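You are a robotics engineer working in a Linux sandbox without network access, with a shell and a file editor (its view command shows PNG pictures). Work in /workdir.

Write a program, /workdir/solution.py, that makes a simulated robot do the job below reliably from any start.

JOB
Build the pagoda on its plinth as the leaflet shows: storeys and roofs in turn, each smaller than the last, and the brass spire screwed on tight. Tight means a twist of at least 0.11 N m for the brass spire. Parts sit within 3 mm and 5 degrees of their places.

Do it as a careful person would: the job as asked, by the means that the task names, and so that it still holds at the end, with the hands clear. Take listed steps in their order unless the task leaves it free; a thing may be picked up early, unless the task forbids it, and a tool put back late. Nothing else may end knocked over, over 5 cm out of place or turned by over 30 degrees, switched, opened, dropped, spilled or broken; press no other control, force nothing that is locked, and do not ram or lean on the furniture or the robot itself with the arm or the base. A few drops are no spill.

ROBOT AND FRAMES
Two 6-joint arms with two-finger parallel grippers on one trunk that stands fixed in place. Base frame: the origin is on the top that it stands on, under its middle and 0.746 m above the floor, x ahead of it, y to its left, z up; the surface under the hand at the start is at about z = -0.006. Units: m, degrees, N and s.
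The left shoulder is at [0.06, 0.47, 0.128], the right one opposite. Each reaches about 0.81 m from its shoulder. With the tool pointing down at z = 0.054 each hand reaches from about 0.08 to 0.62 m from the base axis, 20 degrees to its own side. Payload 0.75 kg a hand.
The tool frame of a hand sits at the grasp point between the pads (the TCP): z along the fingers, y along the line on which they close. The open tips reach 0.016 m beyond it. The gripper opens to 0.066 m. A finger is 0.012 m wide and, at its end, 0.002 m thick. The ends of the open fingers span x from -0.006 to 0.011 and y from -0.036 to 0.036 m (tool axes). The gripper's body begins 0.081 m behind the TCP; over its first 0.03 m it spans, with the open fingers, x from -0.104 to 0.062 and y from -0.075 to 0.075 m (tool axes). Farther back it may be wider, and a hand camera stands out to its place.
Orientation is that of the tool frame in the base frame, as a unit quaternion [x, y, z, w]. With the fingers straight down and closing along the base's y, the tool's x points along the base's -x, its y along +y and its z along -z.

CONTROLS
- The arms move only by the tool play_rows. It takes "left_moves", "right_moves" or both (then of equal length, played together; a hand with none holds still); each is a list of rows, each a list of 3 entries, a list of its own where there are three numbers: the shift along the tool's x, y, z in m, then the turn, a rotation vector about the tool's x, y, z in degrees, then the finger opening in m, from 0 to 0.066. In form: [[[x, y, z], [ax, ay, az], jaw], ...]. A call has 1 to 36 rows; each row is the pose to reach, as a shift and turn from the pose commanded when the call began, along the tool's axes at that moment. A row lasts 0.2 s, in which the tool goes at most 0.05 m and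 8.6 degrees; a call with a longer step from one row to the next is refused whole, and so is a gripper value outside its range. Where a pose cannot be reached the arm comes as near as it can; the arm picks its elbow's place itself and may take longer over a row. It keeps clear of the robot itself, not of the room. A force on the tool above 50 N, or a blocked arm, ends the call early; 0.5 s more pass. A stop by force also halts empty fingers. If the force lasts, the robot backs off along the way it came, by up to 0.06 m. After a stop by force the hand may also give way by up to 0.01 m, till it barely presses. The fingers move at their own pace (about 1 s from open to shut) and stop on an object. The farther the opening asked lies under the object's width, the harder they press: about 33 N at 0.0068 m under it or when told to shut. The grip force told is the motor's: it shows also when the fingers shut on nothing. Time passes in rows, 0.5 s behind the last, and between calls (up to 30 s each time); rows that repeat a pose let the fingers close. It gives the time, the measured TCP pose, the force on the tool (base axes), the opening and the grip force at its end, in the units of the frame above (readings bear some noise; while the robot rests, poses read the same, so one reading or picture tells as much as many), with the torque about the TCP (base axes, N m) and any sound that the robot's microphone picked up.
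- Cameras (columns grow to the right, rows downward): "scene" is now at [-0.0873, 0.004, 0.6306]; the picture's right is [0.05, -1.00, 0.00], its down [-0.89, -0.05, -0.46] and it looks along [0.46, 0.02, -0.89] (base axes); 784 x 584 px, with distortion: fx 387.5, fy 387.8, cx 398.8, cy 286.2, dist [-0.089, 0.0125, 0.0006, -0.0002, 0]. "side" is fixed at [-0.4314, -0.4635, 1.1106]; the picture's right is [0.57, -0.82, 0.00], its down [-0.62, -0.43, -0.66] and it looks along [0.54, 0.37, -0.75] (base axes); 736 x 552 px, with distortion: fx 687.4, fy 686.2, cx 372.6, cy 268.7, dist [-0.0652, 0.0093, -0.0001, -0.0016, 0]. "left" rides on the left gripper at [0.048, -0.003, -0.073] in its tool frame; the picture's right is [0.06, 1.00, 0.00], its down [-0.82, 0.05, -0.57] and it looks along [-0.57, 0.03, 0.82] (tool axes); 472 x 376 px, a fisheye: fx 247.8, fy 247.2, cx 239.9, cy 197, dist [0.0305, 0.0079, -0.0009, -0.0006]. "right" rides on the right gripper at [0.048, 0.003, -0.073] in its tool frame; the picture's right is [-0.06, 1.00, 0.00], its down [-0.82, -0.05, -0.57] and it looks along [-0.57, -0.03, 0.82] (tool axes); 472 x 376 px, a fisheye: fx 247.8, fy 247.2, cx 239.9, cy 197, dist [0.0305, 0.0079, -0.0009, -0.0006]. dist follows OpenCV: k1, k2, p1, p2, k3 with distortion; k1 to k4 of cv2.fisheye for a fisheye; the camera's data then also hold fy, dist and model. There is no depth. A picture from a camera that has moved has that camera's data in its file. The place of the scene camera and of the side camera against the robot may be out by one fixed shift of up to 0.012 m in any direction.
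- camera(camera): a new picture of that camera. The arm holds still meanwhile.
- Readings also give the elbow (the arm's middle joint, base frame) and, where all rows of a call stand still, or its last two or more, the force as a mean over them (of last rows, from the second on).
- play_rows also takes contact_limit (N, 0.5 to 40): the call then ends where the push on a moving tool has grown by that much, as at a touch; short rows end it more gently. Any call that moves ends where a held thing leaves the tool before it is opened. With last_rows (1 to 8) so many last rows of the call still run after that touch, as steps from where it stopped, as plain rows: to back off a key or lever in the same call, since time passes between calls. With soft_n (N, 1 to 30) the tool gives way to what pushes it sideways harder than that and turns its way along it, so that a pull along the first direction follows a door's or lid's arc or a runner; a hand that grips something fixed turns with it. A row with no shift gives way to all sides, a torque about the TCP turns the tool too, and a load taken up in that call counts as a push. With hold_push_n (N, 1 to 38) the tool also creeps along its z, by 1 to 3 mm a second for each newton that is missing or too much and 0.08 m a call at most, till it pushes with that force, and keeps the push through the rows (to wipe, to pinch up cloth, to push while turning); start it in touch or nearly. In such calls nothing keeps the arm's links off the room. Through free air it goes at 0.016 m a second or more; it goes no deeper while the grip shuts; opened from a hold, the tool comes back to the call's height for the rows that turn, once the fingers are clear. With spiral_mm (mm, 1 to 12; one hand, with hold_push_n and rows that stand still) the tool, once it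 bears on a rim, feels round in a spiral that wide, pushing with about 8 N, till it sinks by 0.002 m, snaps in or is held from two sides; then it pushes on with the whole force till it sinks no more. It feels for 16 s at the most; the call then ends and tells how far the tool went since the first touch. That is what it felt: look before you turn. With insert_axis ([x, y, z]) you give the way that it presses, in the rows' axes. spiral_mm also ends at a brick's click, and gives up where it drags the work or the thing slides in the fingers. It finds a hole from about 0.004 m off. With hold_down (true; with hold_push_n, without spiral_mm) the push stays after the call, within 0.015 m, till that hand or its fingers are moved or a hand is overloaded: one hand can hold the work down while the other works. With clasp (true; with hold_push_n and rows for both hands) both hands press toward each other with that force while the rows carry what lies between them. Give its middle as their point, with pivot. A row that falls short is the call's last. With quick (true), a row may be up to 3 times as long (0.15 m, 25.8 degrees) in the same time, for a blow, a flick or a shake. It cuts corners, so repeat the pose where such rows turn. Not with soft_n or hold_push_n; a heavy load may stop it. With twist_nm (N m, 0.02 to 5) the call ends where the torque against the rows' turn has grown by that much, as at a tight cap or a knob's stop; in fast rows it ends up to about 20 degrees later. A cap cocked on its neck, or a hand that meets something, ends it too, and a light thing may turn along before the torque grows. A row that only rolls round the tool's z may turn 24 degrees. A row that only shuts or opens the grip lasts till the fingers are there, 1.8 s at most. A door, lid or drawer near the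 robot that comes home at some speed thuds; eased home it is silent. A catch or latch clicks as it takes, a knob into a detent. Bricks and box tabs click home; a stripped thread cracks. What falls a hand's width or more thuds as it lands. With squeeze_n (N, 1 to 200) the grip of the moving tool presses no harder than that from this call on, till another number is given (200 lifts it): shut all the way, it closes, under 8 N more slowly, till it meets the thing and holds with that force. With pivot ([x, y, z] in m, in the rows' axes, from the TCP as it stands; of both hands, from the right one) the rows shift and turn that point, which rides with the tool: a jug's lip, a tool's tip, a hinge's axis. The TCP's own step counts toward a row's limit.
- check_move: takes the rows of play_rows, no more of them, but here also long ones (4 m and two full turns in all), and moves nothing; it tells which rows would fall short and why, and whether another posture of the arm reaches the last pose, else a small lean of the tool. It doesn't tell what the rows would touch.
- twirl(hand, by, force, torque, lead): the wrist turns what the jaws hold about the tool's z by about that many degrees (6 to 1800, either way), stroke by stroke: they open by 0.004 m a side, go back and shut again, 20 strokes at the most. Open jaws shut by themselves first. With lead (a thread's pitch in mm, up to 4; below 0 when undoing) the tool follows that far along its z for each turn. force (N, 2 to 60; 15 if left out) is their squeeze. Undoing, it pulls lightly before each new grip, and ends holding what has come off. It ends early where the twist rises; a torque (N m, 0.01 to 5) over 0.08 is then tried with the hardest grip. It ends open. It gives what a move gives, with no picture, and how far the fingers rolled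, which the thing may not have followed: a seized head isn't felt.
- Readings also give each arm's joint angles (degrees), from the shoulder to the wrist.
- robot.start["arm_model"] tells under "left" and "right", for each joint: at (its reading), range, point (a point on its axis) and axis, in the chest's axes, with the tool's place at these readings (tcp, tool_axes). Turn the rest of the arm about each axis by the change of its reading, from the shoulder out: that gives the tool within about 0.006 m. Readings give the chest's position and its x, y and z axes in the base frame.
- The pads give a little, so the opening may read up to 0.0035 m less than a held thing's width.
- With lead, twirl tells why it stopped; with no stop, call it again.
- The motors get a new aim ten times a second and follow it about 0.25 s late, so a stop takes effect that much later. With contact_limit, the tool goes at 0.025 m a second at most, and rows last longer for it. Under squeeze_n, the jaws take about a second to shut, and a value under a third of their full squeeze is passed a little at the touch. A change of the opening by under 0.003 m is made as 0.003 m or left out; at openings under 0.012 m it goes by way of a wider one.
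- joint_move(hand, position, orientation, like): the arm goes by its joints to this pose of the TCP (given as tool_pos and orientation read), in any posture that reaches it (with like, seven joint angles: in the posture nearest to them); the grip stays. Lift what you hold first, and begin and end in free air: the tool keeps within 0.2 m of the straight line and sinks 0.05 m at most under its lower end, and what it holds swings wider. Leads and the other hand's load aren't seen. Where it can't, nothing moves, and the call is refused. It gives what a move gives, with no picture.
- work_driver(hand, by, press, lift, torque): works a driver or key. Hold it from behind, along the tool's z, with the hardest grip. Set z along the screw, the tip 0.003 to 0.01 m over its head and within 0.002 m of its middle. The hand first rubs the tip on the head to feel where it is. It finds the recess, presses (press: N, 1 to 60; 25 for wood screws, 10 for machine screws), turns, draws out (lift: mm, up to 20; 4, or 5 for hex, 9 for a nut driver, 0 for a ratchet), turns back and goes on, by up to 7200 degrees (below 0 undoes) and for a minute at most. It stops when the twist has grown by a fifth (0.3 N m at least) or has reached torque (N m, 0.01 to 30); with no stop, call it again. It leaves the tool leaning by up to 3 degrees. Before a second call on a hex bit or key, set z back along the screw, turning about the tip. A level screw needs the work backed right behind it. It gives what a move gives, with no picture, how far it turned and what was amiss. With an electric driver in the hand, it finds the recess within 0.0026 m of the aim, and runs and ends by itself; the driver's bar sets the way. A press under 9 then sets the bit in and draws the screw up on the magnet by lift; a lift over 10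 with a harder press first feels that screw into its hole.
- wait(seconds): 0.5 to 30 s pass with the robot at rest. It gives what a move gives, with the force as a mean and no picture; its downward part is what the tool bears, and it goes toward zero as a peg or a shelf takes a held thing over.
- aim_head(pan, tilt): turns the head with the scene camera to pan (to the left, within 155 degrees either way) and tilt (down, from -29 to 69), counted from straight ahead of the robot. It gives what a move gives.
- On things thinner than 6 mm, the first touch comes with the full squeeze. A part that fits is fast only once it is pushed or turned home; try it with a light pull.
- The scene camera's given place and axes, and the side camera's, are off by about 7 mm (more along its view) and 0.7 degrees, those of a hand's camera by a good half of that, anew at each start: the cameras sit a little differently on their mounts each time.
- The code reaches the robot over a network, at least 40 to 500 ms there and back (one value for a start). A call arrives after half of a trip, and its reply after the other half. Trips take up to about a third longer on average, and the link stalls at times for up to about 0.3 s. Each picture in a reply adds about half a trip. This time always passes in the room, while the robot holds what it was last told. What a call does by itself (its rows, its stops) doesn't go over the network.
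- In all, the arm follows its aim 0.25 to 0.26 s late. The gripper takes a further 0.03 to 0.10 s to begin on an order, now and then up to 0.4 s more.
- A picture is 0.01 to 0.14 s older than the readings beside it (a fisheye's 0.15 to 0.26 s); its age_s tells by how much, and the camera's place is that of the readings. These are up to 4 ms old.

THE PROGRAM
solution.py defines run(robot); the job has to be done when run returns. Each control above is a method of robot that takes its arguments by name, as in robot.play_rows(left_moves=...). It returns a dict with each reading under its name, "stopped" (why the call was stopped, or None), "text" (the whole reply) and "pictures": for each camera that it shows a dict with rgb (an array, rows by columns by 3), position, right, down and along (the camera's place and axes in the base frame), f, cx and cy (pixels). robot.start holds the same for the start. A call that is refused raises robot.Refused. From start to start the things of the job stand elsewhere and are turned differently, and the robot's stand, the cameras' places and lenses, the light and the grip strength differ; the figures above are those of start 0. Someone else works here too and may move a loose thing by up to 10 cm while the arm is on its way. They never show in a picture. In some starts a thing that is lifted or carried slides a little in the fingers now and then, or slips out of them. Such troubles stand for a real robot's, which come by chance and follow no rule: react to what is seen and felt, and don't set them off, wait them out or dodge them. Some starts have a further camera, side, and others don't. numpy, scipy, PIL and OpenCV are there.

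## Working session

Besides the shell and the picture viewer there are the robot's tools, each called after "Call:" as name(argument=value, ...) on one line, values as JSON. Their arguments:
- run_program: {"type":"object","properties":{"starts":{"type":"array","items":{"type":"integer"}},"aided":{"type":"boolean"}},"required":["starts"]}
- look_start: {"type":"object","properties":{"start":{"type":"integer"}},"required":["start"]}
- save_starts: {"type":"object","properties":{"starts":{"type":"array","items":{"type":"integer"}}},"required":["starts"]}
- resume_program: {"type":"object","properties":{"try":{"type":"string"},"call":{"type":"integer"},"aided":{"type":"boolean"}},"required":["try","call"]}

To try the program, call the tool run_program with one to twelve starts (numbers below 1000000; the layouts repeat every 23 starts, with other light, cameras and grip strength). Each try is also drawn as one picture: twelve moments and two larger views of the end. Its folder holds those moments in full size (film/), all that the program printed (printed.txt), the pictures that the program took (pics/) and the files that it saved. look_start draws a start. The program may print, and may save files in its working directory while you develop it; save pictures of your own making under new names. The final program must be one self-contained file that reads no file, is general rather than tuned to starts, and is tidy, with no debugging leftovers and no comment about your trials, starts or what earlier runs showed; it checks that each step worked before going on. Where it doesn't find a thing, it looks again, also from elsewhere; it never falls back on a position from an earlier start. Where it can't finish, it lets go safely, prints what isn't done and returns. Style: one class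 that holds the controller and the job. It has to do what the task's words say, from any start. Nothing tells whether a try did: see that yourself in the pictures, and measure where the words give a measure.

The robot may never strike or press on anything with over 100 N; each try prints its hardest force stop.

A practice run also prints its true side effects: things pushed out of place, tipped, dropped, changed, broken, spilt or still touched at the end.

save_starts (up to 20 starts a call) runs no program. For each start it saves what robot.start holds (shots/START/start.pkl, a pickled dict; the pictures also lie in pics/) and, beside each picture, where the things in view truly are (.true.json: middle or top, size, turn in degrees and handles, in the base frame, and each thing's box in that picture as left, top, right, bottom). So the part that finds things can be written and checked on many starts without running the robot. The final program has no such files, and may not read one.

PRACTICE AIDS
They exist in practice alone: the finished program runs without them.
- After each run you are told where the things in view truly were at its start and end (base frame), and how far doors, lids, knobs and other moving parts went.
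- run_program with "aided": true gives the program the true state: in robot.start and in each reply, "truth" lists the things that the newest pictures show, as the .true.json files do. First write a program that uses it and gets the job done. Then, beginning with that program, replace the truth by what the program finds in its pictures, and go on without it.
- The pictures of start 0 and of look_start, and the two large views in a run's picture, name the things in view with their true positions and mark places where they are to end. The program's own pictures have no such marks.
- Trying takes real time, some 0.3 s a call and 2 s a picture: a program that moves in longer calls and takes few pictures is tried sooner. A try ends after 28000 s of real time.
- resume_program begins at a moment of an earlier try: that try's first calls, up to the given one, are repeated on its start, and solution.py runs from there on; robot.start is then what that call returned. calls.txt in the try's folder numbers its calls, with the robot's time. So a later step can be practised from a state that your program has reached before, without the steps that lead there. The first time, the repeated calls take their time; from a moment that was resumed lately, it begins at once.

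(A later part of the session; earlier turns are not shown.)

```bash
cd /workdir && cat src/c0*
```

```text
# The job

PARK = {hand: downward((0.3, SHOULDERS[hand][1], 0.28)) for hand in SHOULDERS}
DOWN = np.array([0, 0, -1.0])
TIPS = pose((0.0045, 0, 0.0169))  # The ends of the pads in the tool's axes.
STICTION = np.radians([0.35, 0.65, 0.45, 0.15, 0.15, 0.15])  # How far a command leads a joint before that moves.
SNUG, ENOUGH, TIGHT = 0.16, 0.2, 0.3  # Twists on the spire as they read (N m), with the wrist's friction in them.
LEAD = 0.001  # The pitch of the spire's thread.
PLAY = 2.9  # Degrees that a part can turn either way on its peg.
NOTHING = (np.zeros((0, 3)), np.zeros(0))  # No balls to keep clear of.

def grip(k, yaw, pitch):
    """Tool pose in a part's axes, with the pads' ends on its middle."""
    if k == SPIRE:
        return spire_grip(yaw, pitch)
    depth = PARTS[k].tips + 0.005 * min(abs(np.sin(np.radians(pitch))), 0.6)
    ahead = 0.005 / max(np.cos(np.radians(pitch)), 0.8)
    return downward((0, 0, depth + 0.005), yaw, pitch) @ pose((0, 0, ahead)) @ inv(TIPS)

def spire_grip(yaw, pitch):
    """Tool pose in the spire's axes: its foot is at the pads' middle from the side, on the wrist's axis from above."""
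    if abs(pitch) > 45:
        return downward((0, 0, 0.009), yaw, pitch) @ pose((-0.0045, 0, -0.0124))
    return downward((0, 0, 0.0085 + 0.008 * np.sin(np.radians(pitch))), yaw, pitch) @ pose((0, 0, -0.0105))

def opening(k):
    return min(OPEN, PARTS[k].width + 0.018)

def way_out(k, T, tool):
    """The shift that takes the fingers from a grip on the part at T to just over it."""
    up = unit(tool[:3, 1] * (DOWN @ tool[:3, 1]) - DOWN)
    corners = carry(T, lattice(PARTS[k].width / 2, PARTS[k].width, (0, PARTS[k].rise)))
    return up * (0.02 if k == SPIRE else ((corners - (tool @ TIPS)[:3, 3]) @ up).max() + 0.006)

def lies(T):
    return T[2, 2] < 0.7

def leaning(T):
    """The rotation vector that lays a square part flat on its nearest face."""
    axis = T[:3, np.abs(T[2, :3]).argmax()]
    return unit(np.cross(DOWN, axis * np.sign(axis[2]))) * np.arccos(min(abs(axis[2]), 1))

def settled(k, T, limit=8):
    """The nearest pose in which a part rests on a level top, unless it leans by more degrees than limit."""
    if k == SPIRE:
        resting = turn('z', np.degrees(np.arctan2(T[1, 2], T[0, 2]))) @ LYING if lies(T) else upright(T)
    else:
        resting = twist(np.r_[0, 0, 0, leaning(T)]) @ T if np.linalg.norm(leaning(T)) < np.radians(limit) else T
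    return pose(carry(T, (0, 0, 0.009)) - 0.009 * resting[:3, 2], resting[:3, :3])

def setting(grasp, face):
    """The pose on a spot from which a gripped part settles on this face; None if the hand cannot tip that far."""
    face = np.copysign(face, grasp.pitch)
    lean = grasp.pitch - face - np.clip(grasp.pitch - face, -40, 53)
    if abs(lean) > (10 if face else 25):
        return None
    T = turn('y', face + lean) @ turn('z', -grasp.yaw)
    return lifted(T, -carry(T, PARTS[grasp.k].shape.edges[:, 0])[:, 2].min())

class Builder:
    """Stacks the pagoda with both arms, steering each move by the cameras."""

    def __init__(self, robot):
        self.robot = robot
        self.read, self.gap, self.aim, self.mount = {}, {}, {}, {}
        self.jaw = dict.fromkeys(SHOULDERS, OPEN)
        self.held = dict.fromkeys(SHOULDERS)
        self.trim = {hand: np.zeros(6) for hand in SHOULDERS}
        self.unsure = {hand: np.diag(np.radians([1.3, 0.9, 1.1, 2.5, 2.5, 2.5]) ** 2) for hand in SHOULDERS}
        self.places, self.stack = {}, [np.eye(4)]
        self.fallen, self.missed, self.shunned = {}, [], []
        self.table, self.leaflet, self.floor = 0.0, None, None
        self.head, self.head_fix, self.seat, self.home = None, np.eye(4), None, None
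        self.clasp, self.screwed, self.torque, self.tops = None, False, 0.0, []
        self.troubles = 0
        self.note(robot.start)

    # Moving the arms

    def note(self, reply):
        for hand in SHOULDERS:
            if hand + '_tool_pos' in reply:
                self.read[hand] = solve(hand, read_pose(reply, hand))
                self.gap[hand] = reply[hand + '_finger_gap']
        self.reply = reply
        return reply

    def tool(self, hand):
        """Where the tool truly is: its reading, with the joints' learnt offsets."""
        return forward(hand, self.read[hand] + self.trim[hand])

    def push(self, hand):
        """How hard the tool seems to bear down; the joints' friction shows in it too."""
        return self.reply[hand + '_wrist_force'][2]

    def joints(self, hand, T):
        return solve(hand, T) - self.trim[hand]

    def reset(self, hand):
        """Go up a little to a command that is known exactly."""
        if not self.held[hand] and self.jaw[hand] < OPEN:
            self.jaw[hand] = OPEN
            self.note(self.robot.play_rows(**{hand + '_moves': [[[0, 0, 0], [0, 0, 0], OPEN]] * 2}))
        q = self.read[hand]
        straight = lifted(forward(hand, q), 0.02)
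        swung = forward(hand, np.clip(q - np.radians([0, 3, 0, 0, 0, 0]), *STOPS))
        for T in [straight] * bool(slack(hand, straight) > -3) + [swung]:
            try:
                self.note(self.robot.joint_move(hand=hand, position=T[:3, 3].tolist(),
                                                orientation=Rotation.from_matrix(T[:3, :3]).as_quat().tolist(),
                                                like=list(self.reply[hand + '_joint angles'])))
                self.aim[hand] = solve(hand, T)
                return
            except self.robot.Refused:
                continue
        self.aim[hand] = q - droop(hand, q)

    def follow(self, hand, path, **options):
        """Command these joint angles, one a row; tells whether a stop on torque ended that."""
        if not np.isfinite(path).all():
            raise RuntimeError(f'the {hand} arm is at the end of its reach')
        path = np.clip(path, *STOPS)
        for at in range(0, len(path), 20):
            back = inv(forward(hand, self.aim[hand]))
            steps = [untwist(back @ T) for T in forward(hand, path[at:at + 20])]
            rows = [[step[:3].tolist(), np.degrees(step[3:]).tolist(), float(self.jaw[hand])] for step in steps]
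            reply = self.note(self.robot.play_rows(**{hand + '_moves': rows}, **options))
            self.aim[hand] = path[at:at + 20][-1]
            if 'torque grew' in (reply['stopped'] or ''):
                self.aim[hand] = self.read[hand]
                return True
            if reply['stopped'] or any('out of reach' in key for key in reply):
                self.reset(hand)
                raise RuntimeError(f'the {hand} arm stopped short: {reply["stopped"] or "out of reach"}')
        return False

    def play(self, hand, stops, jaw=None, stride=0.04, rest=1):
        """Go through these joint angles one after the other."""
        self.jaw[hand] = self.jaw[hand] if jaw is None else jaw
        path = [self.aim[hand]]
        for q in stops:
            path += list(line(hand, path[-1], q, stride)) + [q] * rest
        self.follow(hand, path[1:])

    def fingers(self, hand, jaw):
        self.play(hand, [self.aim[hand]], jaw, rest=2)

    def shift(self, hand, step, onward=False):
        """Move the tool straight by step; unless that goes onward, take up the friction of joints that turn back."""
        change = self.joints(hand, pose(step) @ self.tool(hand)) - self.read[hand]
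        if not np.isfinite(change).all():
            raise RuntimeError(f'the {hand} arm is at the end of its reach')
        slip = self.aim[hand] + droop(hand, self.read[hand]) - self.read[hand]
        turning = (slip * change < 0) & (np.abs(change) > 0.5 * STICTION)
        free = 0 if onward else turning * np.sign(change) * 1.6 * STICTION
        self.play(hand, [self.aim[hand] + free + change * share for share in (0.1, 0.4, 0.7, 1, 1)], rest=0)

    def approach(self, hand, goal, point=(0, 0, 0.016), within=0.0009):
        """Settle on goal from above, with each joint's friction taken up the way that it goes on downward."""
        q = self.joints(hand, goal)
        trend = self.joints(hand, lifted(goal, -0.008)) - q
        if not np.isfinite(trend).all():
            raise RuntimeError(f'the {hand} arm cannot reach its goal')
        way = np.sign(trend)
        lead, now = way * STICTION - droop(hand, q), self.aim[hand] - self.read[hand]
        if np.abs(now - lead).max() < np.radians(0.7) and apart(goal, self.tool(hand))[0] < 0.012:
            lead = np.r_[now[:3], lead[3:]]
        for attempt in range(6):
            back = q + lead - trend - way * (2 * STICTION + np.radians(0.25))
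            down = [q + lead - trend * share for share in (0.6, 0.25, 0, 0)]
            self.play(hand, [back, back] + down, rest=0, stride=0.025)
            miss = carry(goal, point) - carry(self.tool(hand), point)
            if np.linalg.norm(miss * (1, 1, 0.5)) < within * (1 + 0.1 * attempt):
                break
            lead = lead + (q - self.read[hand]) * (0.9, 0.9, 0.9, 0.5, 0.5, 0.5) / (1 + 0.5 * attempt)
        return way * STICTION

    # Keeping clear

    def next_seat(self):
        """Where the next part belongs, in the plinth's axes."""
        return self.stack[-1] @ pose((0, 0, PARTS[len(self.stack) - 1].rise))

    def level(self, k):
        """Base-frame pose of a built part, or of the seat for the next one."""
        return self.places[0] @ (self.stack[k] if k < len(self.stack) else self.next_seat())

    def poses(self, without=()):
        poses = {**self.places, **{k: self.level(k) for k in range(len(self.stack)) if 0 in self.places}}
        return {k: T for k, T in poses.items() if k not in without}

    def fixtures(self):
        return FIXED + [self.leaflet] if self.leaflet else FIXED

    def things(self, without=()):
        return [b for k, T in self.poses(without).items() for b in part_boxes(k, T)]

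    def balls(self, hand, tools=None, gap=OPEN):
        tools, load = self.tool(hand) if tools is None else tools, self.held[hand]
        centres, radii = arm_balls(hand, tools, PARTS[load.k].width if load else gap)
        if load:
            points = carry_each(tools, carry(load.pose, part_balls(load.k)))
            centres, radii = np.concatenate([centres, points], -2), np.r_[radii, [0.008] * points.shape[-2]]
        return centres, radii

    def room(self, hand, tools, without=(), gap=OPEN, other=None, low=False):
        """The least distance of arm and load from anything at each tool pose; with low, fingers may near the table."""
        centres, radii = self.balls(hand, np.asarray(tools), gap)
        gaps = clearance(self.fixtures() + [HEAD] + self.things(without), centres, radii).min(-1)
        gaps[..., UPPER_ARM] = 1
        height = centres[..., 2] - radii - self.table
        height[..., :8] += low
        height[..., UPPER_ARM.stop:] += low
        gaps = np.minimum(gaps, height)
        far, sizes = self.balls(OTHER[hand]) if other is None else other
        if len(far):
            between = (np.linalg.norm(centres[..., None, :] - far, axis=-1) - sizes).min(-1) - radii
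            gaps = np.minimum(gaps, between - 0.02)
        return np.nan_to_num(gaps.min(-1), nan=-1)

    def berth(self, hand, tools, without=()):
        """The least distance of the arm behind its fingers from the tower, which a touch on an eave would topple."""
        hull = [box(self.level(k), PARTS[k].half, PARTS[k].half, 0.03)
                for k in range(2, len(self.stack), 2) if k not in without]
        centres, radii = arm_balls(hand, tools)
        return clearance(hull, centres[..., 8:, :], radii[8:]).min((-2, -1)) if hull else 1

    def travel(self, hand, goal):
        """Take the cheapest way to goal that keeps clear of everything known."""
        ends = [self.read[hand] + self.trim[hand], solve(hand, goal)]
        if not np.isfinite(ends).all():
            raise RuntimeError(f'the {hand} arm cannot reach its goal')
        nodes = list(ends)
        for T in forward(hand, ends):
            inward = unit((SHOULDERS[hand] - T[:3, 3]) * (1, 1, 0))
            nodes += [solve(hand, pose(pull * inward - rise * DOWN) @ T) for rise in (0, 0.03, 0.07, 0.13, 0.2, 0.28)
                      for pull in (0, 0.08, 0.18) if rise or pull]
            nodes += [solve(hand, pose(side * np.cross(T[:3, 1], DOWN) - 0.02 * DOWN) @ T) for side in (-0.07, 0.07)]
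        for share in (0, 0.5, 1):
            middle = ends[0] + share * (ends[1] - ends[0])
            for out, z in ((0.25, 0.2), (0.25, 0.38), (0.4, 0.15), (0.4, 0.33)):
                q = solve(hand, downward(SHOULDERS[hand] * (1, 1, 0) + (out, 0, z)))
                nodes.append(np.r_[middle[0], q[1:5], middle[5]])
        nodes = np.array(ends + [np.clip(q, LOWEST, HIGHEST) for q in nodes[2:] if np.isfinite(q).all()])
        tools = forward(hand, nodes)[:, :3, 3]
        cost = np.linalg.norm(tools[:, None] - tools, axis=-1) + 0.1 * np.abs(nodes[:, None] - nodes).max(-1) + 0.05
        least, fresh, limit = {}, True, min(0.004, *self.room(hand, forward(hand, ends)) - 0.003)
        while fresh:
            before, route = dijkstra(cost, indices=0, return_predecessors=True)[1], [1]
            while route[0]:
                route.insert(0, before[route[0]])
            legs = list(zip(route, route[1:]))
            fresh = [leg for leg in legs if leg not in least]
            for a, b in fresh:
                gaps = self.room(hand, forward(hand, line(hand, nodes[a], nodes[b], 0.015)))
                least[a, b] = gaps.min()
                cost[a, b] += 0.1 * np.sum(np.maximum(1 - gaps / 0.035, 0) ** 3) + 5 * (gaps.min() < limit)
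        if min(least[leg] for leg in legs) < limit:
            raise RuntimeError(f'no free way for the {hand} arm')
        stops = nodes[route[1:]] - self.trim[hand]
        self.play(hand, stops - droop(hand, stops), stride=0.03 if self.held[hand] else 0.04)

    def park(self, hands=SHOULDERS):
        for hand in sorted(hands, key=lambda hand: -self.tool(hand)[2, 3]):
            if apart(self.tool(hand), PARK[hand])[0] > 0.04:
                self.travel(hand, PARK[hand])

    # Seeing

    def look(self, camera):
        view = make_view(self.robot.camera(camera=camera)['pictures'][camera])
        if camera in self.mount:
            view.pose = self.tool(camera) @ self.mount[camera]
            view.hidden = finger_mask(view, self.mount[camera], self.gap[camera])
        elif camera == 'scene':
            view.pose = view.pose @ self.head_fix
            view.known = cover(view, self.fixtures())
            for hand in SHOULDERS:
                view.hidden |= cover(view, (), *self.balls(hand))
        return view

    def calibrate(self):
        """Find how the three cameras sit: the hands' by their fingers, the head's by the arms' base plates."""
        for hand in SHOULDERS:
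            self.reset(hand)
            self.fingers(hand, OPEN)
            views = []
            for T in (downward(PARK[hand][:3, 3] + (0.06, -0.3 * SHOULDERS[hand][1], 0), 0, -15), PARK[hand]):
                self.travel(hand, T)
                views.append(self.look(hand))
            self.mount[hand] = find_mount(views, inv(forward(hand, self.read[hand])) @ views[-1].pose)
        self.turn_head(0, 62)
        view = self.look('scene')
        view.hidden |= cover(view, FIXED[2:])
        lever = np.eye(6)
        lever[:3, 3:] = np.cross(view.pose[:3, 3], np.eye(3)).T
        shifts = lattice(0.032, 0.004, np.arange(-0.032, 0.033, 0.008))
        doubt = lever @ spread(0.012, 0.012, 0.6, 0.6) @ lever.T
        plates = search(view, PLATES, [turn('z', a) for a in (-1, 0, 1)], shifts, doubt)
        if plates.score > 0.5:
            self.head_fix = inv(plates.pose @ view.pose)

    def turn_head(self, pan, tilt):
        if self.head != (pan, tilt):
            self.note(self.robot.aim_head(pan=pan, tilt=tilt))
            self.head = (pan, tilt)

    def built(self):
        """The built parts as a group in the plinth's axes."""
        return [(PARTS[k].shape, T) for k, T in enumerate(self.stack)]

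    def survey(self, needed):
        """Note all that the head sees on the table, and search for those needed parts that it misses."""
        self.park()
        seen, views = {}, []
        for direction in ((0, 62), (30, 58), (-30, 58), (0, 45)):
            self.turn_head(*direction)
            view = self.look('scene')
            if self.leaflet is None:
                self.leaflet = find_leaflet(view, self.table)
                view.known = cover(view, self.fixtures())
            if len(self.stack) > 1 and not views:
                self.follow_tower(view)
                self.recount(view)
            loose = list(range(len(self.stack), SPIRE + 1)) + [0] * (len(self.stack) == 1)
            view.known |= cover(view, self.things(loose))
            fits = find_parts(view, [k for k in loose if k not in seen], (0.25, 0, self.table), 0.62)
            if self.floor is None and len(fits) > 3:
                self.table = float(np.median([(view.pose @ f.pose)[2, 3] for k, f in fits.items() if k != SPIRE]))
            if not views:
                self.floor = top_view(view, (0.25, 0, self.table), 0.62)
            for k, found in fits.items():
                T, eye = view.pose @ found.pose, view.pose[:3, 3]
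                if k in self.places and (k == SPIRE or k in self.fallen) and apart(T, self.places[k])[0] < 0.055:
                    T = self.places[k]
                elif k != SPIRE:
                    T = pose(eye + (T[:3, 3] - eye) * (self.table - eye[2]) / (T[2, 3] - eye[2]), upright(T)[:3, :3])
                if not any(k == j and apart(T, vain)[0] < 0.012 for j, vain in self.missed):
                    seen[k] = T
            self.places.update(seen)
            if all(k in self.places for k in (needed if views else loose)):
                return
            views.append(view)
        for k in needed:
            if k not in self.places and not any(self.find_fallen(view, k, (0.25, 0), 0.62) for view in views):
                self.sweep(k)

    def neighbours(self, view, k, place):
        """The other parts round a place, as bodies in a camera's frame."""
        return [(PARTS[j].shape, inv(view.pose) @ T) for j, T in self.poses([k]).items()
                if np.linalg.norm(T[:2, 3] - place[:2]) < 0.14]

    def find_fallen(self, view, k, centre, span):
        """Look for a storey or roof that has tumbled, on the table or on the tower; tells whether it is there."""
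        if not 0 < k < SPIRE:
            return False
        view.known |= cover(view, self.things([k]))
        places = [T[:3, 3] - 0.022 * DOWN for T in spots(view, PARTS[k].stuff, np.r_[centre, self.table], span, 4)]
        if 0 in self.places:
            places.append(self.level(len(self.stack))[:3, 3] - 0.022 * DOWN)
        fits = [find_tumbled(view, k, place, self.neighbours(view, k, place)) for place in places]
        fits = [found for found in fits if found.score > 0.5 and found.support > 50 and coloured(view, k, found.pose)]
        if fits:
            self.places[k] = self.fallen[k] = settled(k, view.pose @ max(fits, key=evidence).pose)
        return bool(fits)

    def follow_tower(self, view):
        """Find the tower again in the head's picture, also if it has been pushed."""
        for span, step, yaws in ((0.01, 0.002, [0]), (0.12, 0.004, range(-40, 41, 10))):
            guesses = [self.places[0] @ turn('z', yaw) for yaw in yaws]
            found = search(view, self.built(), guesses, lattice(span, step), spread(0.004, 0.002, 0.5, 3))
            if found.score > 0.5:
                T = upright(view.pose @ found.pose)
                T[2, 3] = self.table
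                self.places[0] = T
                return

    def see_level(self, view, k, poses):
        """Fit a built part, however it is twisted, in the head's picture, among the others at these poses."""
        others = [(PARTS[j].shape, inv(view.pose) @ T) for j, T in enumerate(poses) if j != k]
        return search(view, alone(k), [self.level(k) @ turn('z', a) for a in range(-30, 31, 3)],
                      lattice(0.004, 0.002), spread(0.002, 0.001, 0.3, 4), others)

    def recount(self, view):
        """Count the top parts as loose again where they no longer stand on the tower."""
        for k in range(min(len(self.stack), SPIRE) - 1, 0, -1):
            if self.see_level(view, k, [self.level(j) for j in range(len(self.stack))]).score > 0.3:
                return
            self.stack, self.screwed, self.tops = self.stack[:k], False, []

    def sweep(self, k):
        """Search the table for a part with the hands' cameras, from where it was last on."""
        self.missed = []
        last = self.fallen.get(k, pose((0.5, 0, 0)))[:2, 3]
        one_side = (0.5, 0.08), (0.3, 0.2), (0.5, 0.35), (0.1, 0.2), (0.3, 0.55), (-0.08, 0.22)
        centres = [(x, side * y) for side in (1, -1) for x, y in one_side]
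        for x, y in sorted(centres + [(0.25, 0), last], key=lambda centre: np.linalg.norm(centre - last)):
            hand = 'left' if y > 0 else 'right'
            tools = np.array([downward((x, y, z), yaw, pitch) @ pose((0, 0, -0.15)) for z in (0, 0.06)
                              for yaw in range(0, 360, 20) for pitch in (15, 35, 50)])
            ease = np.minimum(slack(hand, tools) / 12, self.room(hand, tools, other=NOTHING) / 0.03)
            if ease.max() < 0.5:
                continue
            self.park([OTHER[hand]])
            self.travel(hand, tools[ease.argmax()])
            view = self.look(hand)
            view.known = cover(view, self.fixtures() + self.things())
            found = find_parts(view, [k], (x, y, self.table), 0.22).get(k)
            if found:
                self.places[k] = settled(k, view.pose @ found.pose)
            if found or self.find_fallen(view, k, (x, y), 0.22):
                self.park()
                return
        raise RuntimeError(f'cannot find the {PARTS[k].name}')

    def sight(self, hand, view, group, guess, span, vague, others=(), learn=False):
        """Fit a group near its guess in a hand's picture; with learn, what differs corrects the joints' offsets."""
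        q = self.read[hand] + self.trim[hand]
        moves = forward(hand, q) @ inv(forward(hand, q + 1e-5 * np.eye(6)))
        J = np.stack([untwist(inv(guess) @ move @ guess) for move in moves], 1) / 1e-5
        doubt = J @ self.unsure[hand] @ J.T + vague
        values, axes = np.linalg.eigh(doubt[3:, 3:])
        leans = [np.sqrt(value) * axis for value, axis in zip(values, axes.T) if value > 0.03 ** 2]
        guesses = [guess] + [guess @ twist(np.r_[0, 0, 0, s * lean]) for lean in leans for s in (-1.3, 1.3)]
        shifts = lattice(span, 0.0035, (-0.3 * span, 0, 0.3 * span)) @ facing(guess[:3, 3] - view.pose[:3, 3]).T
        found = search(view, group, guesses, shifts, doubt, others, keep=3)
        if learn and found.score > 0.4:
            self.learn(hand, J, untwist(inv(guess) @ view.pose @ found.pose), vague + 3 * found.doubt)
            view.pose = self.tool(hand) @ self.mount[hand]
        return found

    def learn(self, hand, J, miss, noise):
        total = inv(J @ self.unsure[hand] @ J.T + noise)
        if miss @ total @ miss < 30:
            gain = self.unsure[hand] @ J.T @ total
            self.trim[hand] = self.trim[hand] + gain @ miss
            self.unsure[hand] = self.unsure[hand] - gain @ J @ self.unsure[hand] + np.eye(6) * np.radians(0.12) ** 2

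    def locate(self, hand, k, first):
        """Find a loose part with the hand's camera, also where it has been moved to; tells how far that is."""
        view, group, guess = self.look(hand), alone(k), self.places[k]
        fallen, middle = k in self.fallen and k != SPIRE, carry(guess, (0, 0, 0.015))
        others = self.neighbours(view, k, middle) if fallen else []
        if k == SPIRE:
            fits = [find_spire(view, np.r_[middle[:2], self.table], 0.036 if first else 0.01)]
        else:
            vague = spread(0.005, 0.004, 0.5 + 3 * fallen, 2) if first else spread(0.003, 0.003, 0.5 + fallen, 1)
            span = 0.035 if first else 0.007
            fits = [self.sight(hand, view, group, guess, span, vague, others, learn=first and not fallen)]
        if fits[0].score < 0.5:
            view.known = cover(view, self.things([k]))
            fits += find_parts(view, [k], np.r_[middle[:2], self.table], 0.16).values()
        if first and k != SPIRE and (fallen or fits[-1].score < 0.45):
            fits.append(find_tumbled(view, k, middle, others))
        found = max(fits, key=evidence)
        if found.score < PARTS[k].sure:
            self.missed.append((k, self.places.pop(k)))
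            self.fallen[k] = guess
            raise RuntimeError(f'the {PARTS[k].name} is not where it was')
        self.places[k] = quartered(settled(k, view.pose @ found.pose), guess)
        if np.linalg.norm((guess - self.places[k])[2, :3]) > 0.3:
            self.fallen[k] = guess
            raise RuntimeError(f'the {PARTS[k].name} rests another way')
        return apart(guess, self.places[k])[0]
```

```bash
cd /workdir && cat src/c1*
```

```text
    # Picking up and putting down

    def merit(self, hand, grips, k, without=()):
        """How easily the arm takes each of these grips on a part and leaves upward: below 0 it cannot, 1 is ample."""
        grips = np.asarray(grips)
        ease = np.min([slack(hand, lifted(grips, rise), self.trim[hand]) for rise in (-0.005, 0.05)], 0) / 12
        ease = np.minimum(ease, 1.5 - 2.6 * np.abs(grips[..., 2, 1]))
        able = ease > 0
        if able.any():
            room = self.room(hand, grips[able], [k, *without], opening(k), NOTHING, True)
            berth = self.berth(hand, grips[able], without)
            ease[able] = np.minimum(ease[able], np.minimum(0.15 + room / 0.03, berth / 0.05))
        return np.minimum(ease, 1 + 0.02 * ease)

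    def grasps(self, k, T, pitches, without=()):
        """For each hand and pitch, the best grip on the part at T; those that went wrong before count less."""
        best = {}
        for hand in SHOULDERS:
            for pitch in pitches:
                holds = np.array([grip(k, yaw, pitch) for yaw in PARTS[k].yaws])
                tools = T @ holds
                q, slant = np.nan_to_num(solve(hand, tools)), np.arccos(np.clip(-tools[:, 2, 2], -1, 1))
                taste = 1 - 0.03 * np.abs(q[:, 5] + q[:, 3]) - 0.17 * np.abs(slant - 0.26) - 0.06 * (pitch < 0)
                for shunned in [tool for side, tool in self.shunned if side == hand]:
                    taste *= [0.4 if np.all(np.less(apart(shunned, tool), (0.03, 15))) else 1 for tool in tools]
                ease = self.merit(hand, tools, k, without)
                ease = np.where(ease > 0, ease * taste, ease)
                at = ease.argmax()
                best[hand, pitch] = SimpleNamespace(k=k, hand=hand, yaw=PARTS[k].yaws[at], pitch=pitch,
                                                    hold=holds[at], ease=ease[at])
        return best

    def fetch(self, k, takers):
        """Pick a part up with the best of the takers, which rate (hand, pitch), and tell that grip.

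        If none of them serves, the part is only moved to a handier spot or face."""
        picks = self.grasps(k, self.places[k], PARTS[k].pitches)
        enough = min(0.3, 0.7 * max(takers.values()))
        if enough <= 0:
            raise RuntimeError(f'no hand can set the {PARTS[k].name}')
        takers = {key: ease for key, ease in takers.items() if ease > enough}
        grasp = picks[max(takers, key=lambda key: min(picks[key].ease, takers[key]))]
        if grasp.ease < 0.3 and self.rehandle(picks, list(takers), 1.5 * max(grasp.ease, 0)):
            return None
        if grasp.ease <= 0:
            self.fallen[k] = self.places.pop(k)
            raise RuntimeError(f'no hand can take the {PARTS[k].name}')
        self.pick(grasp)
        return grasp

    def rehandle(self, picks, takers, least):
        """Put a part upright where a taker can have it, or on a face that leads there; tells whether it could."""
        k = next(iter(picks.values())).k
        for enough in (max(least, 0.35), least):
            heirs = takers
            for face in PARTS[k].faces:
                able = [grasp for grasp in picks.values() if setting(grasp, face) is not None]
                able.sort(key=lambda grasp: 0.005 * abs(abs(grasp.pitch) - face) - min(grasp.ease, 0.7))
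                for grasp in [grasp for grasp in able if grasp.ease > enough][:5]:
                    spot = self.best_spot(grasp, face, self.places[k][:3, 3], heirs)
                    if spot is not None:
                        self.pick(grasp)
                        self.put_down(grasp.hand, spot)
                        return True
                heirs = [(grasp.hand, grasp.pitch) for grasp in able]
        return False

    def pick(self, grasp):
        """Take a loose part with this grip."""
        hand, k, part = grasp.hand, grasp.k, PARTS[grasp.k]
        self.shunned.append((hand, self.places[k] @ grasp.hold))
        near = False
        for _ in range(8):
            goal = self.places[k] @ grasp.hold
            over = way_out(k, self.places[k], goal)
            if self.merit(hand, [goal], k)[0] < min(0.25, grasp.ease - 0.2):
                raise RuntimeError(f'the {part.name} needs another grip')
            if not near:
                self.travel(hand, pose(over - 0.035 * DOWN) @ goal)
                near = self.locate(hand, k, True) < 0.03
                continue
            self.approach(hand, pose(over) @ goal, within=0.0012)
            if self.locate(hand, k, False) > 0.02:
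                raise RuntimeError(f'the {part.name} has been moved')
            miss = (inv(pose(over) @ self.places[k] @ grasp.hold @ TIPS) @ self.tool(hand) @ TIPS)[:3, 3]
            if abs(miss[1]) < 0.0015 + 0.1 * (opening(k) - part.width) and np.linalg.norm(miss) < 0.004:
                break
        else:
            raise RuntimeError(f'cannot settle over the {part.name}')
        if self.descend(hand, self.places[k] @ grasp.hold, unit(over), opening(k)) > 0.005 + 0.01 * abs(goal[2, 1]):
            self.shift(hand, 1.5 * over)
            raise RuntimeError(f'the fingers met the {part.name}')
        self.fingers(hand, 0)
        if not -0.006 < self.gap[hand] - part.width < 0.002:
            self.release(hand)
            raise RuntimeError(f'missed the {part.name}')
        self.shunned.pop()
        self.fallen.pop(k, None)
        self.held[hand], grasp.pose = grasp, inv(self.tool(hand)) @ self.places.pop(k)
        self.shift(hand, -0.03 * DOWN)
        self.check_hold(hand)

    def descend(self, hand, goal, up, jaw):
        """Narrow the fingers and take them down to goal, in short steps at the end; tells how far short they stay."""
        short, free = (self.tool(hand) - goal)[:3, 3] @ up, min(self.push(hand), 5)
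        self.fingers(hand, jaw)
        for _ in range(5):
            if short < 0.0012 or self.push(hand) > free + 6:
                break
            self.shift(hand, -max(short - 0.006, min(short, 0.003)) * up)
            short = (self.tool(hand) - goal)[:3, 3] @ up
        return short

    def holds(self, hand):
        return bool(self.held[hand]) and self.gap[hand] > PARTS[self.held[hand].k].width - 0.007

    def check_hold(self, hand):
        """Make sure that the part is still between the fingers, and measure how it sits there."""
        load = self.held[hand]
        if not self.holds(hand):
            raise RuntimeError(f'the {PARTS[load.k].name} slipped out')
        view, group = self.look(hand), [(PARTS[load.k].shape, np.eye(4))]
        guesses = [self.tool(hand) @ TIPS @ turn('y', a) @ inv(TIPS) @ load.pose for a in range(-15, 16, 5)]
        shifts = lattice(0.008, 0.002, (-0.008, -0.004, 0, 0.004))
        found = search(view, group, guesses, shifts, spread(0.003, 0.003, 2, 2), keep=3)
        if found.score > 0.4:
            load.pose = self.mount[hand] @ found.pose
        return view

    def release(self, hand):
        load, self.held[hand] = self.held[hand], None
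        if load:
            self.places[load.k] = settled(load.k, self.tool(hand) @ load.pose, 45)
        self.fingers(hand, min(OPEN, self.gap[hand] + 0.022))
        self.shift(hand, -0.035 * DOWN)
        self.jaw[hand] = OPEN

    def lower(self, hand, most, step=0.003, hardest=14):
        """Go down in short steps until the load is borne and a nudge sinks it no farther; then ease the pressure."""
        level, free = self.tool(hand)[2, 3], max(self.push(hand), 0)
        for _ in np.arange(0, most, step):
            self.shift(hand, step * DOWN, onward=True)
            level -= step
            if self.push(hand) > free + hardest:
                break
            if self.tool(hand)[2, 3] > level + 0.003:
                aim, stuck = self.aim[hand], self.tool(hand)[2, 3]
                self.play(hand, [aim + bearing(hand, aim, 5), aim], rest=2)
                if self.tool(hand)[2, 3] > stuck - 0.0015:
                    break
        self.ease_off(hand, free + 6)

    def ease_off(self, hand, push):
        """Take the pressure back to about push, if it is clearly more."""
        if self.push(hand) > push + 4:
            self.play(hand, [self.aim[hand] - bearing(hand, self.aim[hand], self.push(hand) - push)])

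    def put_down(self, hand, spot):
        load = self.held[hand]
        self.travel(hand, lifted(spot, 0.035) @ inv(load.pose))
        self.check_hold(hand)
        self.approach(hand, lifted(spot, 0.008) @ inv(load.pose), within=0.003)
        self.lower(hand, 0.024, hardest=9)
        self.release(hand)

    def free_spots(self, radius, without):
        """Places on the bare table with this much room round them."""
        top = self.floor
        bare = top.seen & (top.grey < 0.5) & (np.abs(top.red) < 0.3) & (top.light > -0.3)
        bare = cv2.morphologyEx(bare.astype(np.uint8), cv2.MORPH_CLOSE, disc(0.005))
        wide = cv2.distanceTransform(bare, cv2.DIST_L2, 5) * CELL > radius
        places = top.places[::10, ::10][wide[::10, ::10]]
        return places[clearance(self.things(without), places + (0, 0, 0.01), np.full(len(places), radius)).min(-1) > 0]

    def best_spot(self, grasp, face, near, heirs=()):
        """A pose on the free table in which to let a part go onto this face, handy also for an heir (hand, pitch)."""
        k, rest, best = grasp.k, setting(grasp, face), (0.4 if heirs else 0.1, None)
        turns = np.array([turn('z', a) for a in range(0, 360, 30)])
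        later = {}
        for hand, pitch in heirs:
            later.setdefault(hand, []).extend(settled(k, rest, 45) @ grip(k, yaw, pitch) for yaw in PARTS[k].yaws)
        places = self.free_spots(1.42 * max(PARTS[k].half, 0.028) + 0.02, [k])
        for place in sorted(places, key=lambda place: np.linalg.norm(place - near)):
            ways = pose(place) @ turns
            ease = self.merit(grasp.hand, ways @ rest @ grasp.hold, k)
            if later and ease.max() > best[0]:
                afterwards = [self.merit(hand, ways[:, None] @ later[hand], k).max(1) for hand in later]
                ease = np.minimum(ease, np.max(afterwards, 0))
            if ease.max() > best[0]:
                best = (ease.max(), ways[ease.argmax()] @ rest)
            if best[0] > 0.8:
                break
        return best[1]

    # Stacking

    def watch_pose(self, hand, target, obstacle):
        """A pose from which this hand's camera sees target from the side, clear of the obstacle's balls."""
        tools, taste = [], []
        for yaw, slope in product(range(0, 360, 12), (15, 22, 32, 42)):
            sight = downward((0, 0, 0), yaw, 90 - slope)[:3, 2]
            behind = target + np.outer(np.linspace(0.1, 0.7, 13), sight)
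            dark = clearance(FIXED, behind[behind[:, 2] > -0.03], np.zeros(1)).min(initial=1)
            for lean, distance in product((14, 22, 30), (0.21, 0.24, 0.28, 0.32)):
                T = downward(target - distance * sight, yaw, 90 - slope - lean)
                tools.append(T @ pose(-self.mount[hand][:3, 3]))
                taste.append(-0.02 * abs(slope - 32) - 5 * distance - 0.01 * lean + 3 * min(dark, 0.1))
        tools = np.array(tools)
        ease = np.minimum(slack(hand, tools) / 6, 1)
        able = ease > 0
        ease[able] = np.minimum(ease[able], self.room(hand, tools[able], other=obstacle) / 0.035)
        if ease.max() < 0.2:
            raise RuntimeError('no pose to watch from')
        return tools[np.argmax(np.where(ease > 0.2, ease + taste, -9))]

    def tower(self):
        """The built parts under the spire as a group in the axes of the seat on top of them."""
        back = inv(self.level(min(len(self.stack), SPIRE))) @ self.places[0]
        return [(shape, back @ T) for shape, T in self.built()[:SPIRE]]

    def find_seat(self, eye, view, others=()):
        """Search this hand's picture for the tower, and note where the next seat is."""
        guess, vague = self.level(len(self.stack)), spread(0.004, 0.004, 0.6, 1.5)
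        found = self.sight(eye, view, self.tower(), guess, 0.035, vague, others, learn=True)
        if found.score < 0.35:
            raise RuntimeError('the tower is not as expected')
        self.seat = view.pose @ found.pose

    def see_seat(self, view, others, doubt=spread(0.0015, 0.0001, 0.03, 0.6)):
        """The pose of the next seat in a hand's picture; before a resting camera it can only have slid."""
        tower, guess = self.tower(), inv(view.pose) @ self.seat
        others = [(shape, guess @ T) for shape, T in tower[:-4]] + others
        found = fit(view, tower[-4:], guess, doubt, others, reaches=(5, 3, 2, 2))
        if found.score < 0.35:
            slid = search(view, tower[-4:], [self.seat], lattice(0.009, 0.0015), doubt, others)
            found = max(found, slid, key=evidence)
        if found.score < 0.22:
            raise RuntimeError('the tower is not as expected')
        self.seat = view.pose @ found.pose
        return found.pose

    def see_part(self, view, group, guess, span):
        """The pose of a part over the tower in the watching hand's picture, also if it has slid in the fingers."""
        others = [(shape, inv(view.pose) @ self.seat @ T) for shape, T in self.tower()]
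        for reach in sorted({span, 0.03}):
            shifts = lattice(reach, 0.003, (-0.008, 0, 0.008)) @ facing(guess[:3, 3] - view.pose[:3, 3]).T
            found = search(view, group, [guess], shifts, spread(0.005, 0.005, 2, 2), others)
            if found.score > 0.35:
                return found.pose
        raise RuntimeError('cannot see the part over the tower')

    def handful(self, hand):
        """The held part and the fingers as a group in the part's axes."""
        load = self.held[hand]
        return [(PARTS[load.k].shape, np.eye(4)), (finger_solids(self.gap[hand]), inv(load.pose))]

    def offset(self, hand, span=0.006, trust=1):
        """The held part's pose in the axes of its seat, as the other hand's camera sees the two.

        With a trust under 1, this picture is averaged with the earlier ones."""
        load, view, group = self.held[hand], self.look(OTHER[hand]), self.handful(hand)
        guess = inv(view.pose) @ load.bias @ self.tool(hand) @ load.pose
        seen = guess @ twist(trust * untwist(inv(guess) @ self.see_part(view, group, view.pose @ guess, span)))
        load.bias = view.pose @ seen @ inv(self.tool(hand) @ load.pose)
        return inv(self.see_seat(view, [(shape, seen @ T) for shape, T in group])) @ seen

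    def nudge(self, hand, step, within):
        """Move the held part by a step in its own axes."""
        held = self.held[hand].pose
        self.approach(hand, self.tool(hand) @ held @ step @ inv(held), held[:3, 3], within)

    def align(self, hand, spin):
        """Bring the held part just over its peg; tells how high it then is over its seat."""
        load, hover = self.held[hand], pose((0, 0, 0.015)) @ spin
        for attempt in range(9):
            offset = self.offset(hand, 0.006 if attempt else 0.03, 1 / max(attempt - 1, 1))
            miss = untwist(offset @ inv(spin))
            near = np.linalg.norm(miss[:2]) < 0.0007 + 0.0002 * attempt and 0.0115 < miss[2] < 0.019
            square = np.degrees(abs(miss[5])) < 1 + 0.15 * attempt and np.degrees(np.linalg.norm(miss[3:5])) < 2.5
            if attempt and near and square:
                return miss[2]
            share = 0.7 if apart(offset, hover)[0] < 0.005 else 1
            self.nudge(hand, twist(share * untwist(inv(offset) @ hover)), 0.0009)
        raise RuntimeError(f'cannot line the {PARTS[load.k].name} up')

    def place(self, hand, quarter):
        """Set the held part on the tower while the other hand watches, and see that it sits."""
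        load, eye, spin = self.held[hand], OTHER[hand], turn('z', quarter)
        k, load.bias = load.k, np.eye(4)
        seat = self.level(k)
        tools = np.array([lifted(seat @ spin, z) @ inv(load.pose) for z in (0.05, 0)])
        self.shunned.append((hand, tools[1]))
        self.travel(hand, tools[0])
        centres, radii = self.balls(hand, tools)
        self.travel(eye, self.watch_pose(eye, seat[:3, 3], (np.vstack(centres), np.tile(radii, 2))))
        view = self.look(eye)
        carried = inv(view.pose) @ self.tool(hand) @ load.pose
        self.find_seat(eye, view, [(shape, carried @ T) for shape, T in self.handful(hand)])
        toward = unit((inv(self.seat) @ view.pose)[:3, 3] * (1, 1, 0))
        for aside in (0, 0.002, 0.004, -0.002, -0.004):
            self.check_hold(hand)
            self.lower(hand, self.align(hand, pose(aside * toward) @ spin) + 0.008)
            height = self.offset(hand)[2, 3]
            if height < 0.005:
                break
            if not aside and height < 0.01:  # On top of the peg, a part that seems lower is nearer than it seems.
                toward = -toward
            self.shift(hand, -0.018 * DOWN)
        else:
            raise RuntimeError(f'the {PARTS[k].name} does not go onto its peg')
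        self.release(hand)
        view = self.look(eye)
        seen = self.see_part(view, alone(k), self.seat, 0.009)
        distance, angle = apart(self.see_seat(view, [(PARTS[k].shape, seen)]), seen)
        if distance > 0.006 or angle > 6:
            raise RuntimeError(f'the {PARTS[k].name} does not sit')
        del self.places[k], self.shunned[-1]
        self.stack.append(self.next_seat())

    def add(self, k):
        """Take one storey or roof to the tower, or a step nearer to it."""
        self.survey([0, k])
        self.home = self.places[0]
        seats = self.grasps(k, self.level(k), FROM_ABOVE, range(k))
        grasp = self.fetch(k, {key: seat.ease for key, seat in seats.items()})
        if grasp:
            self.place(grasp.hand, seats[grasp.hand, grasp.pitch].yaw - grasp.yaw)
```

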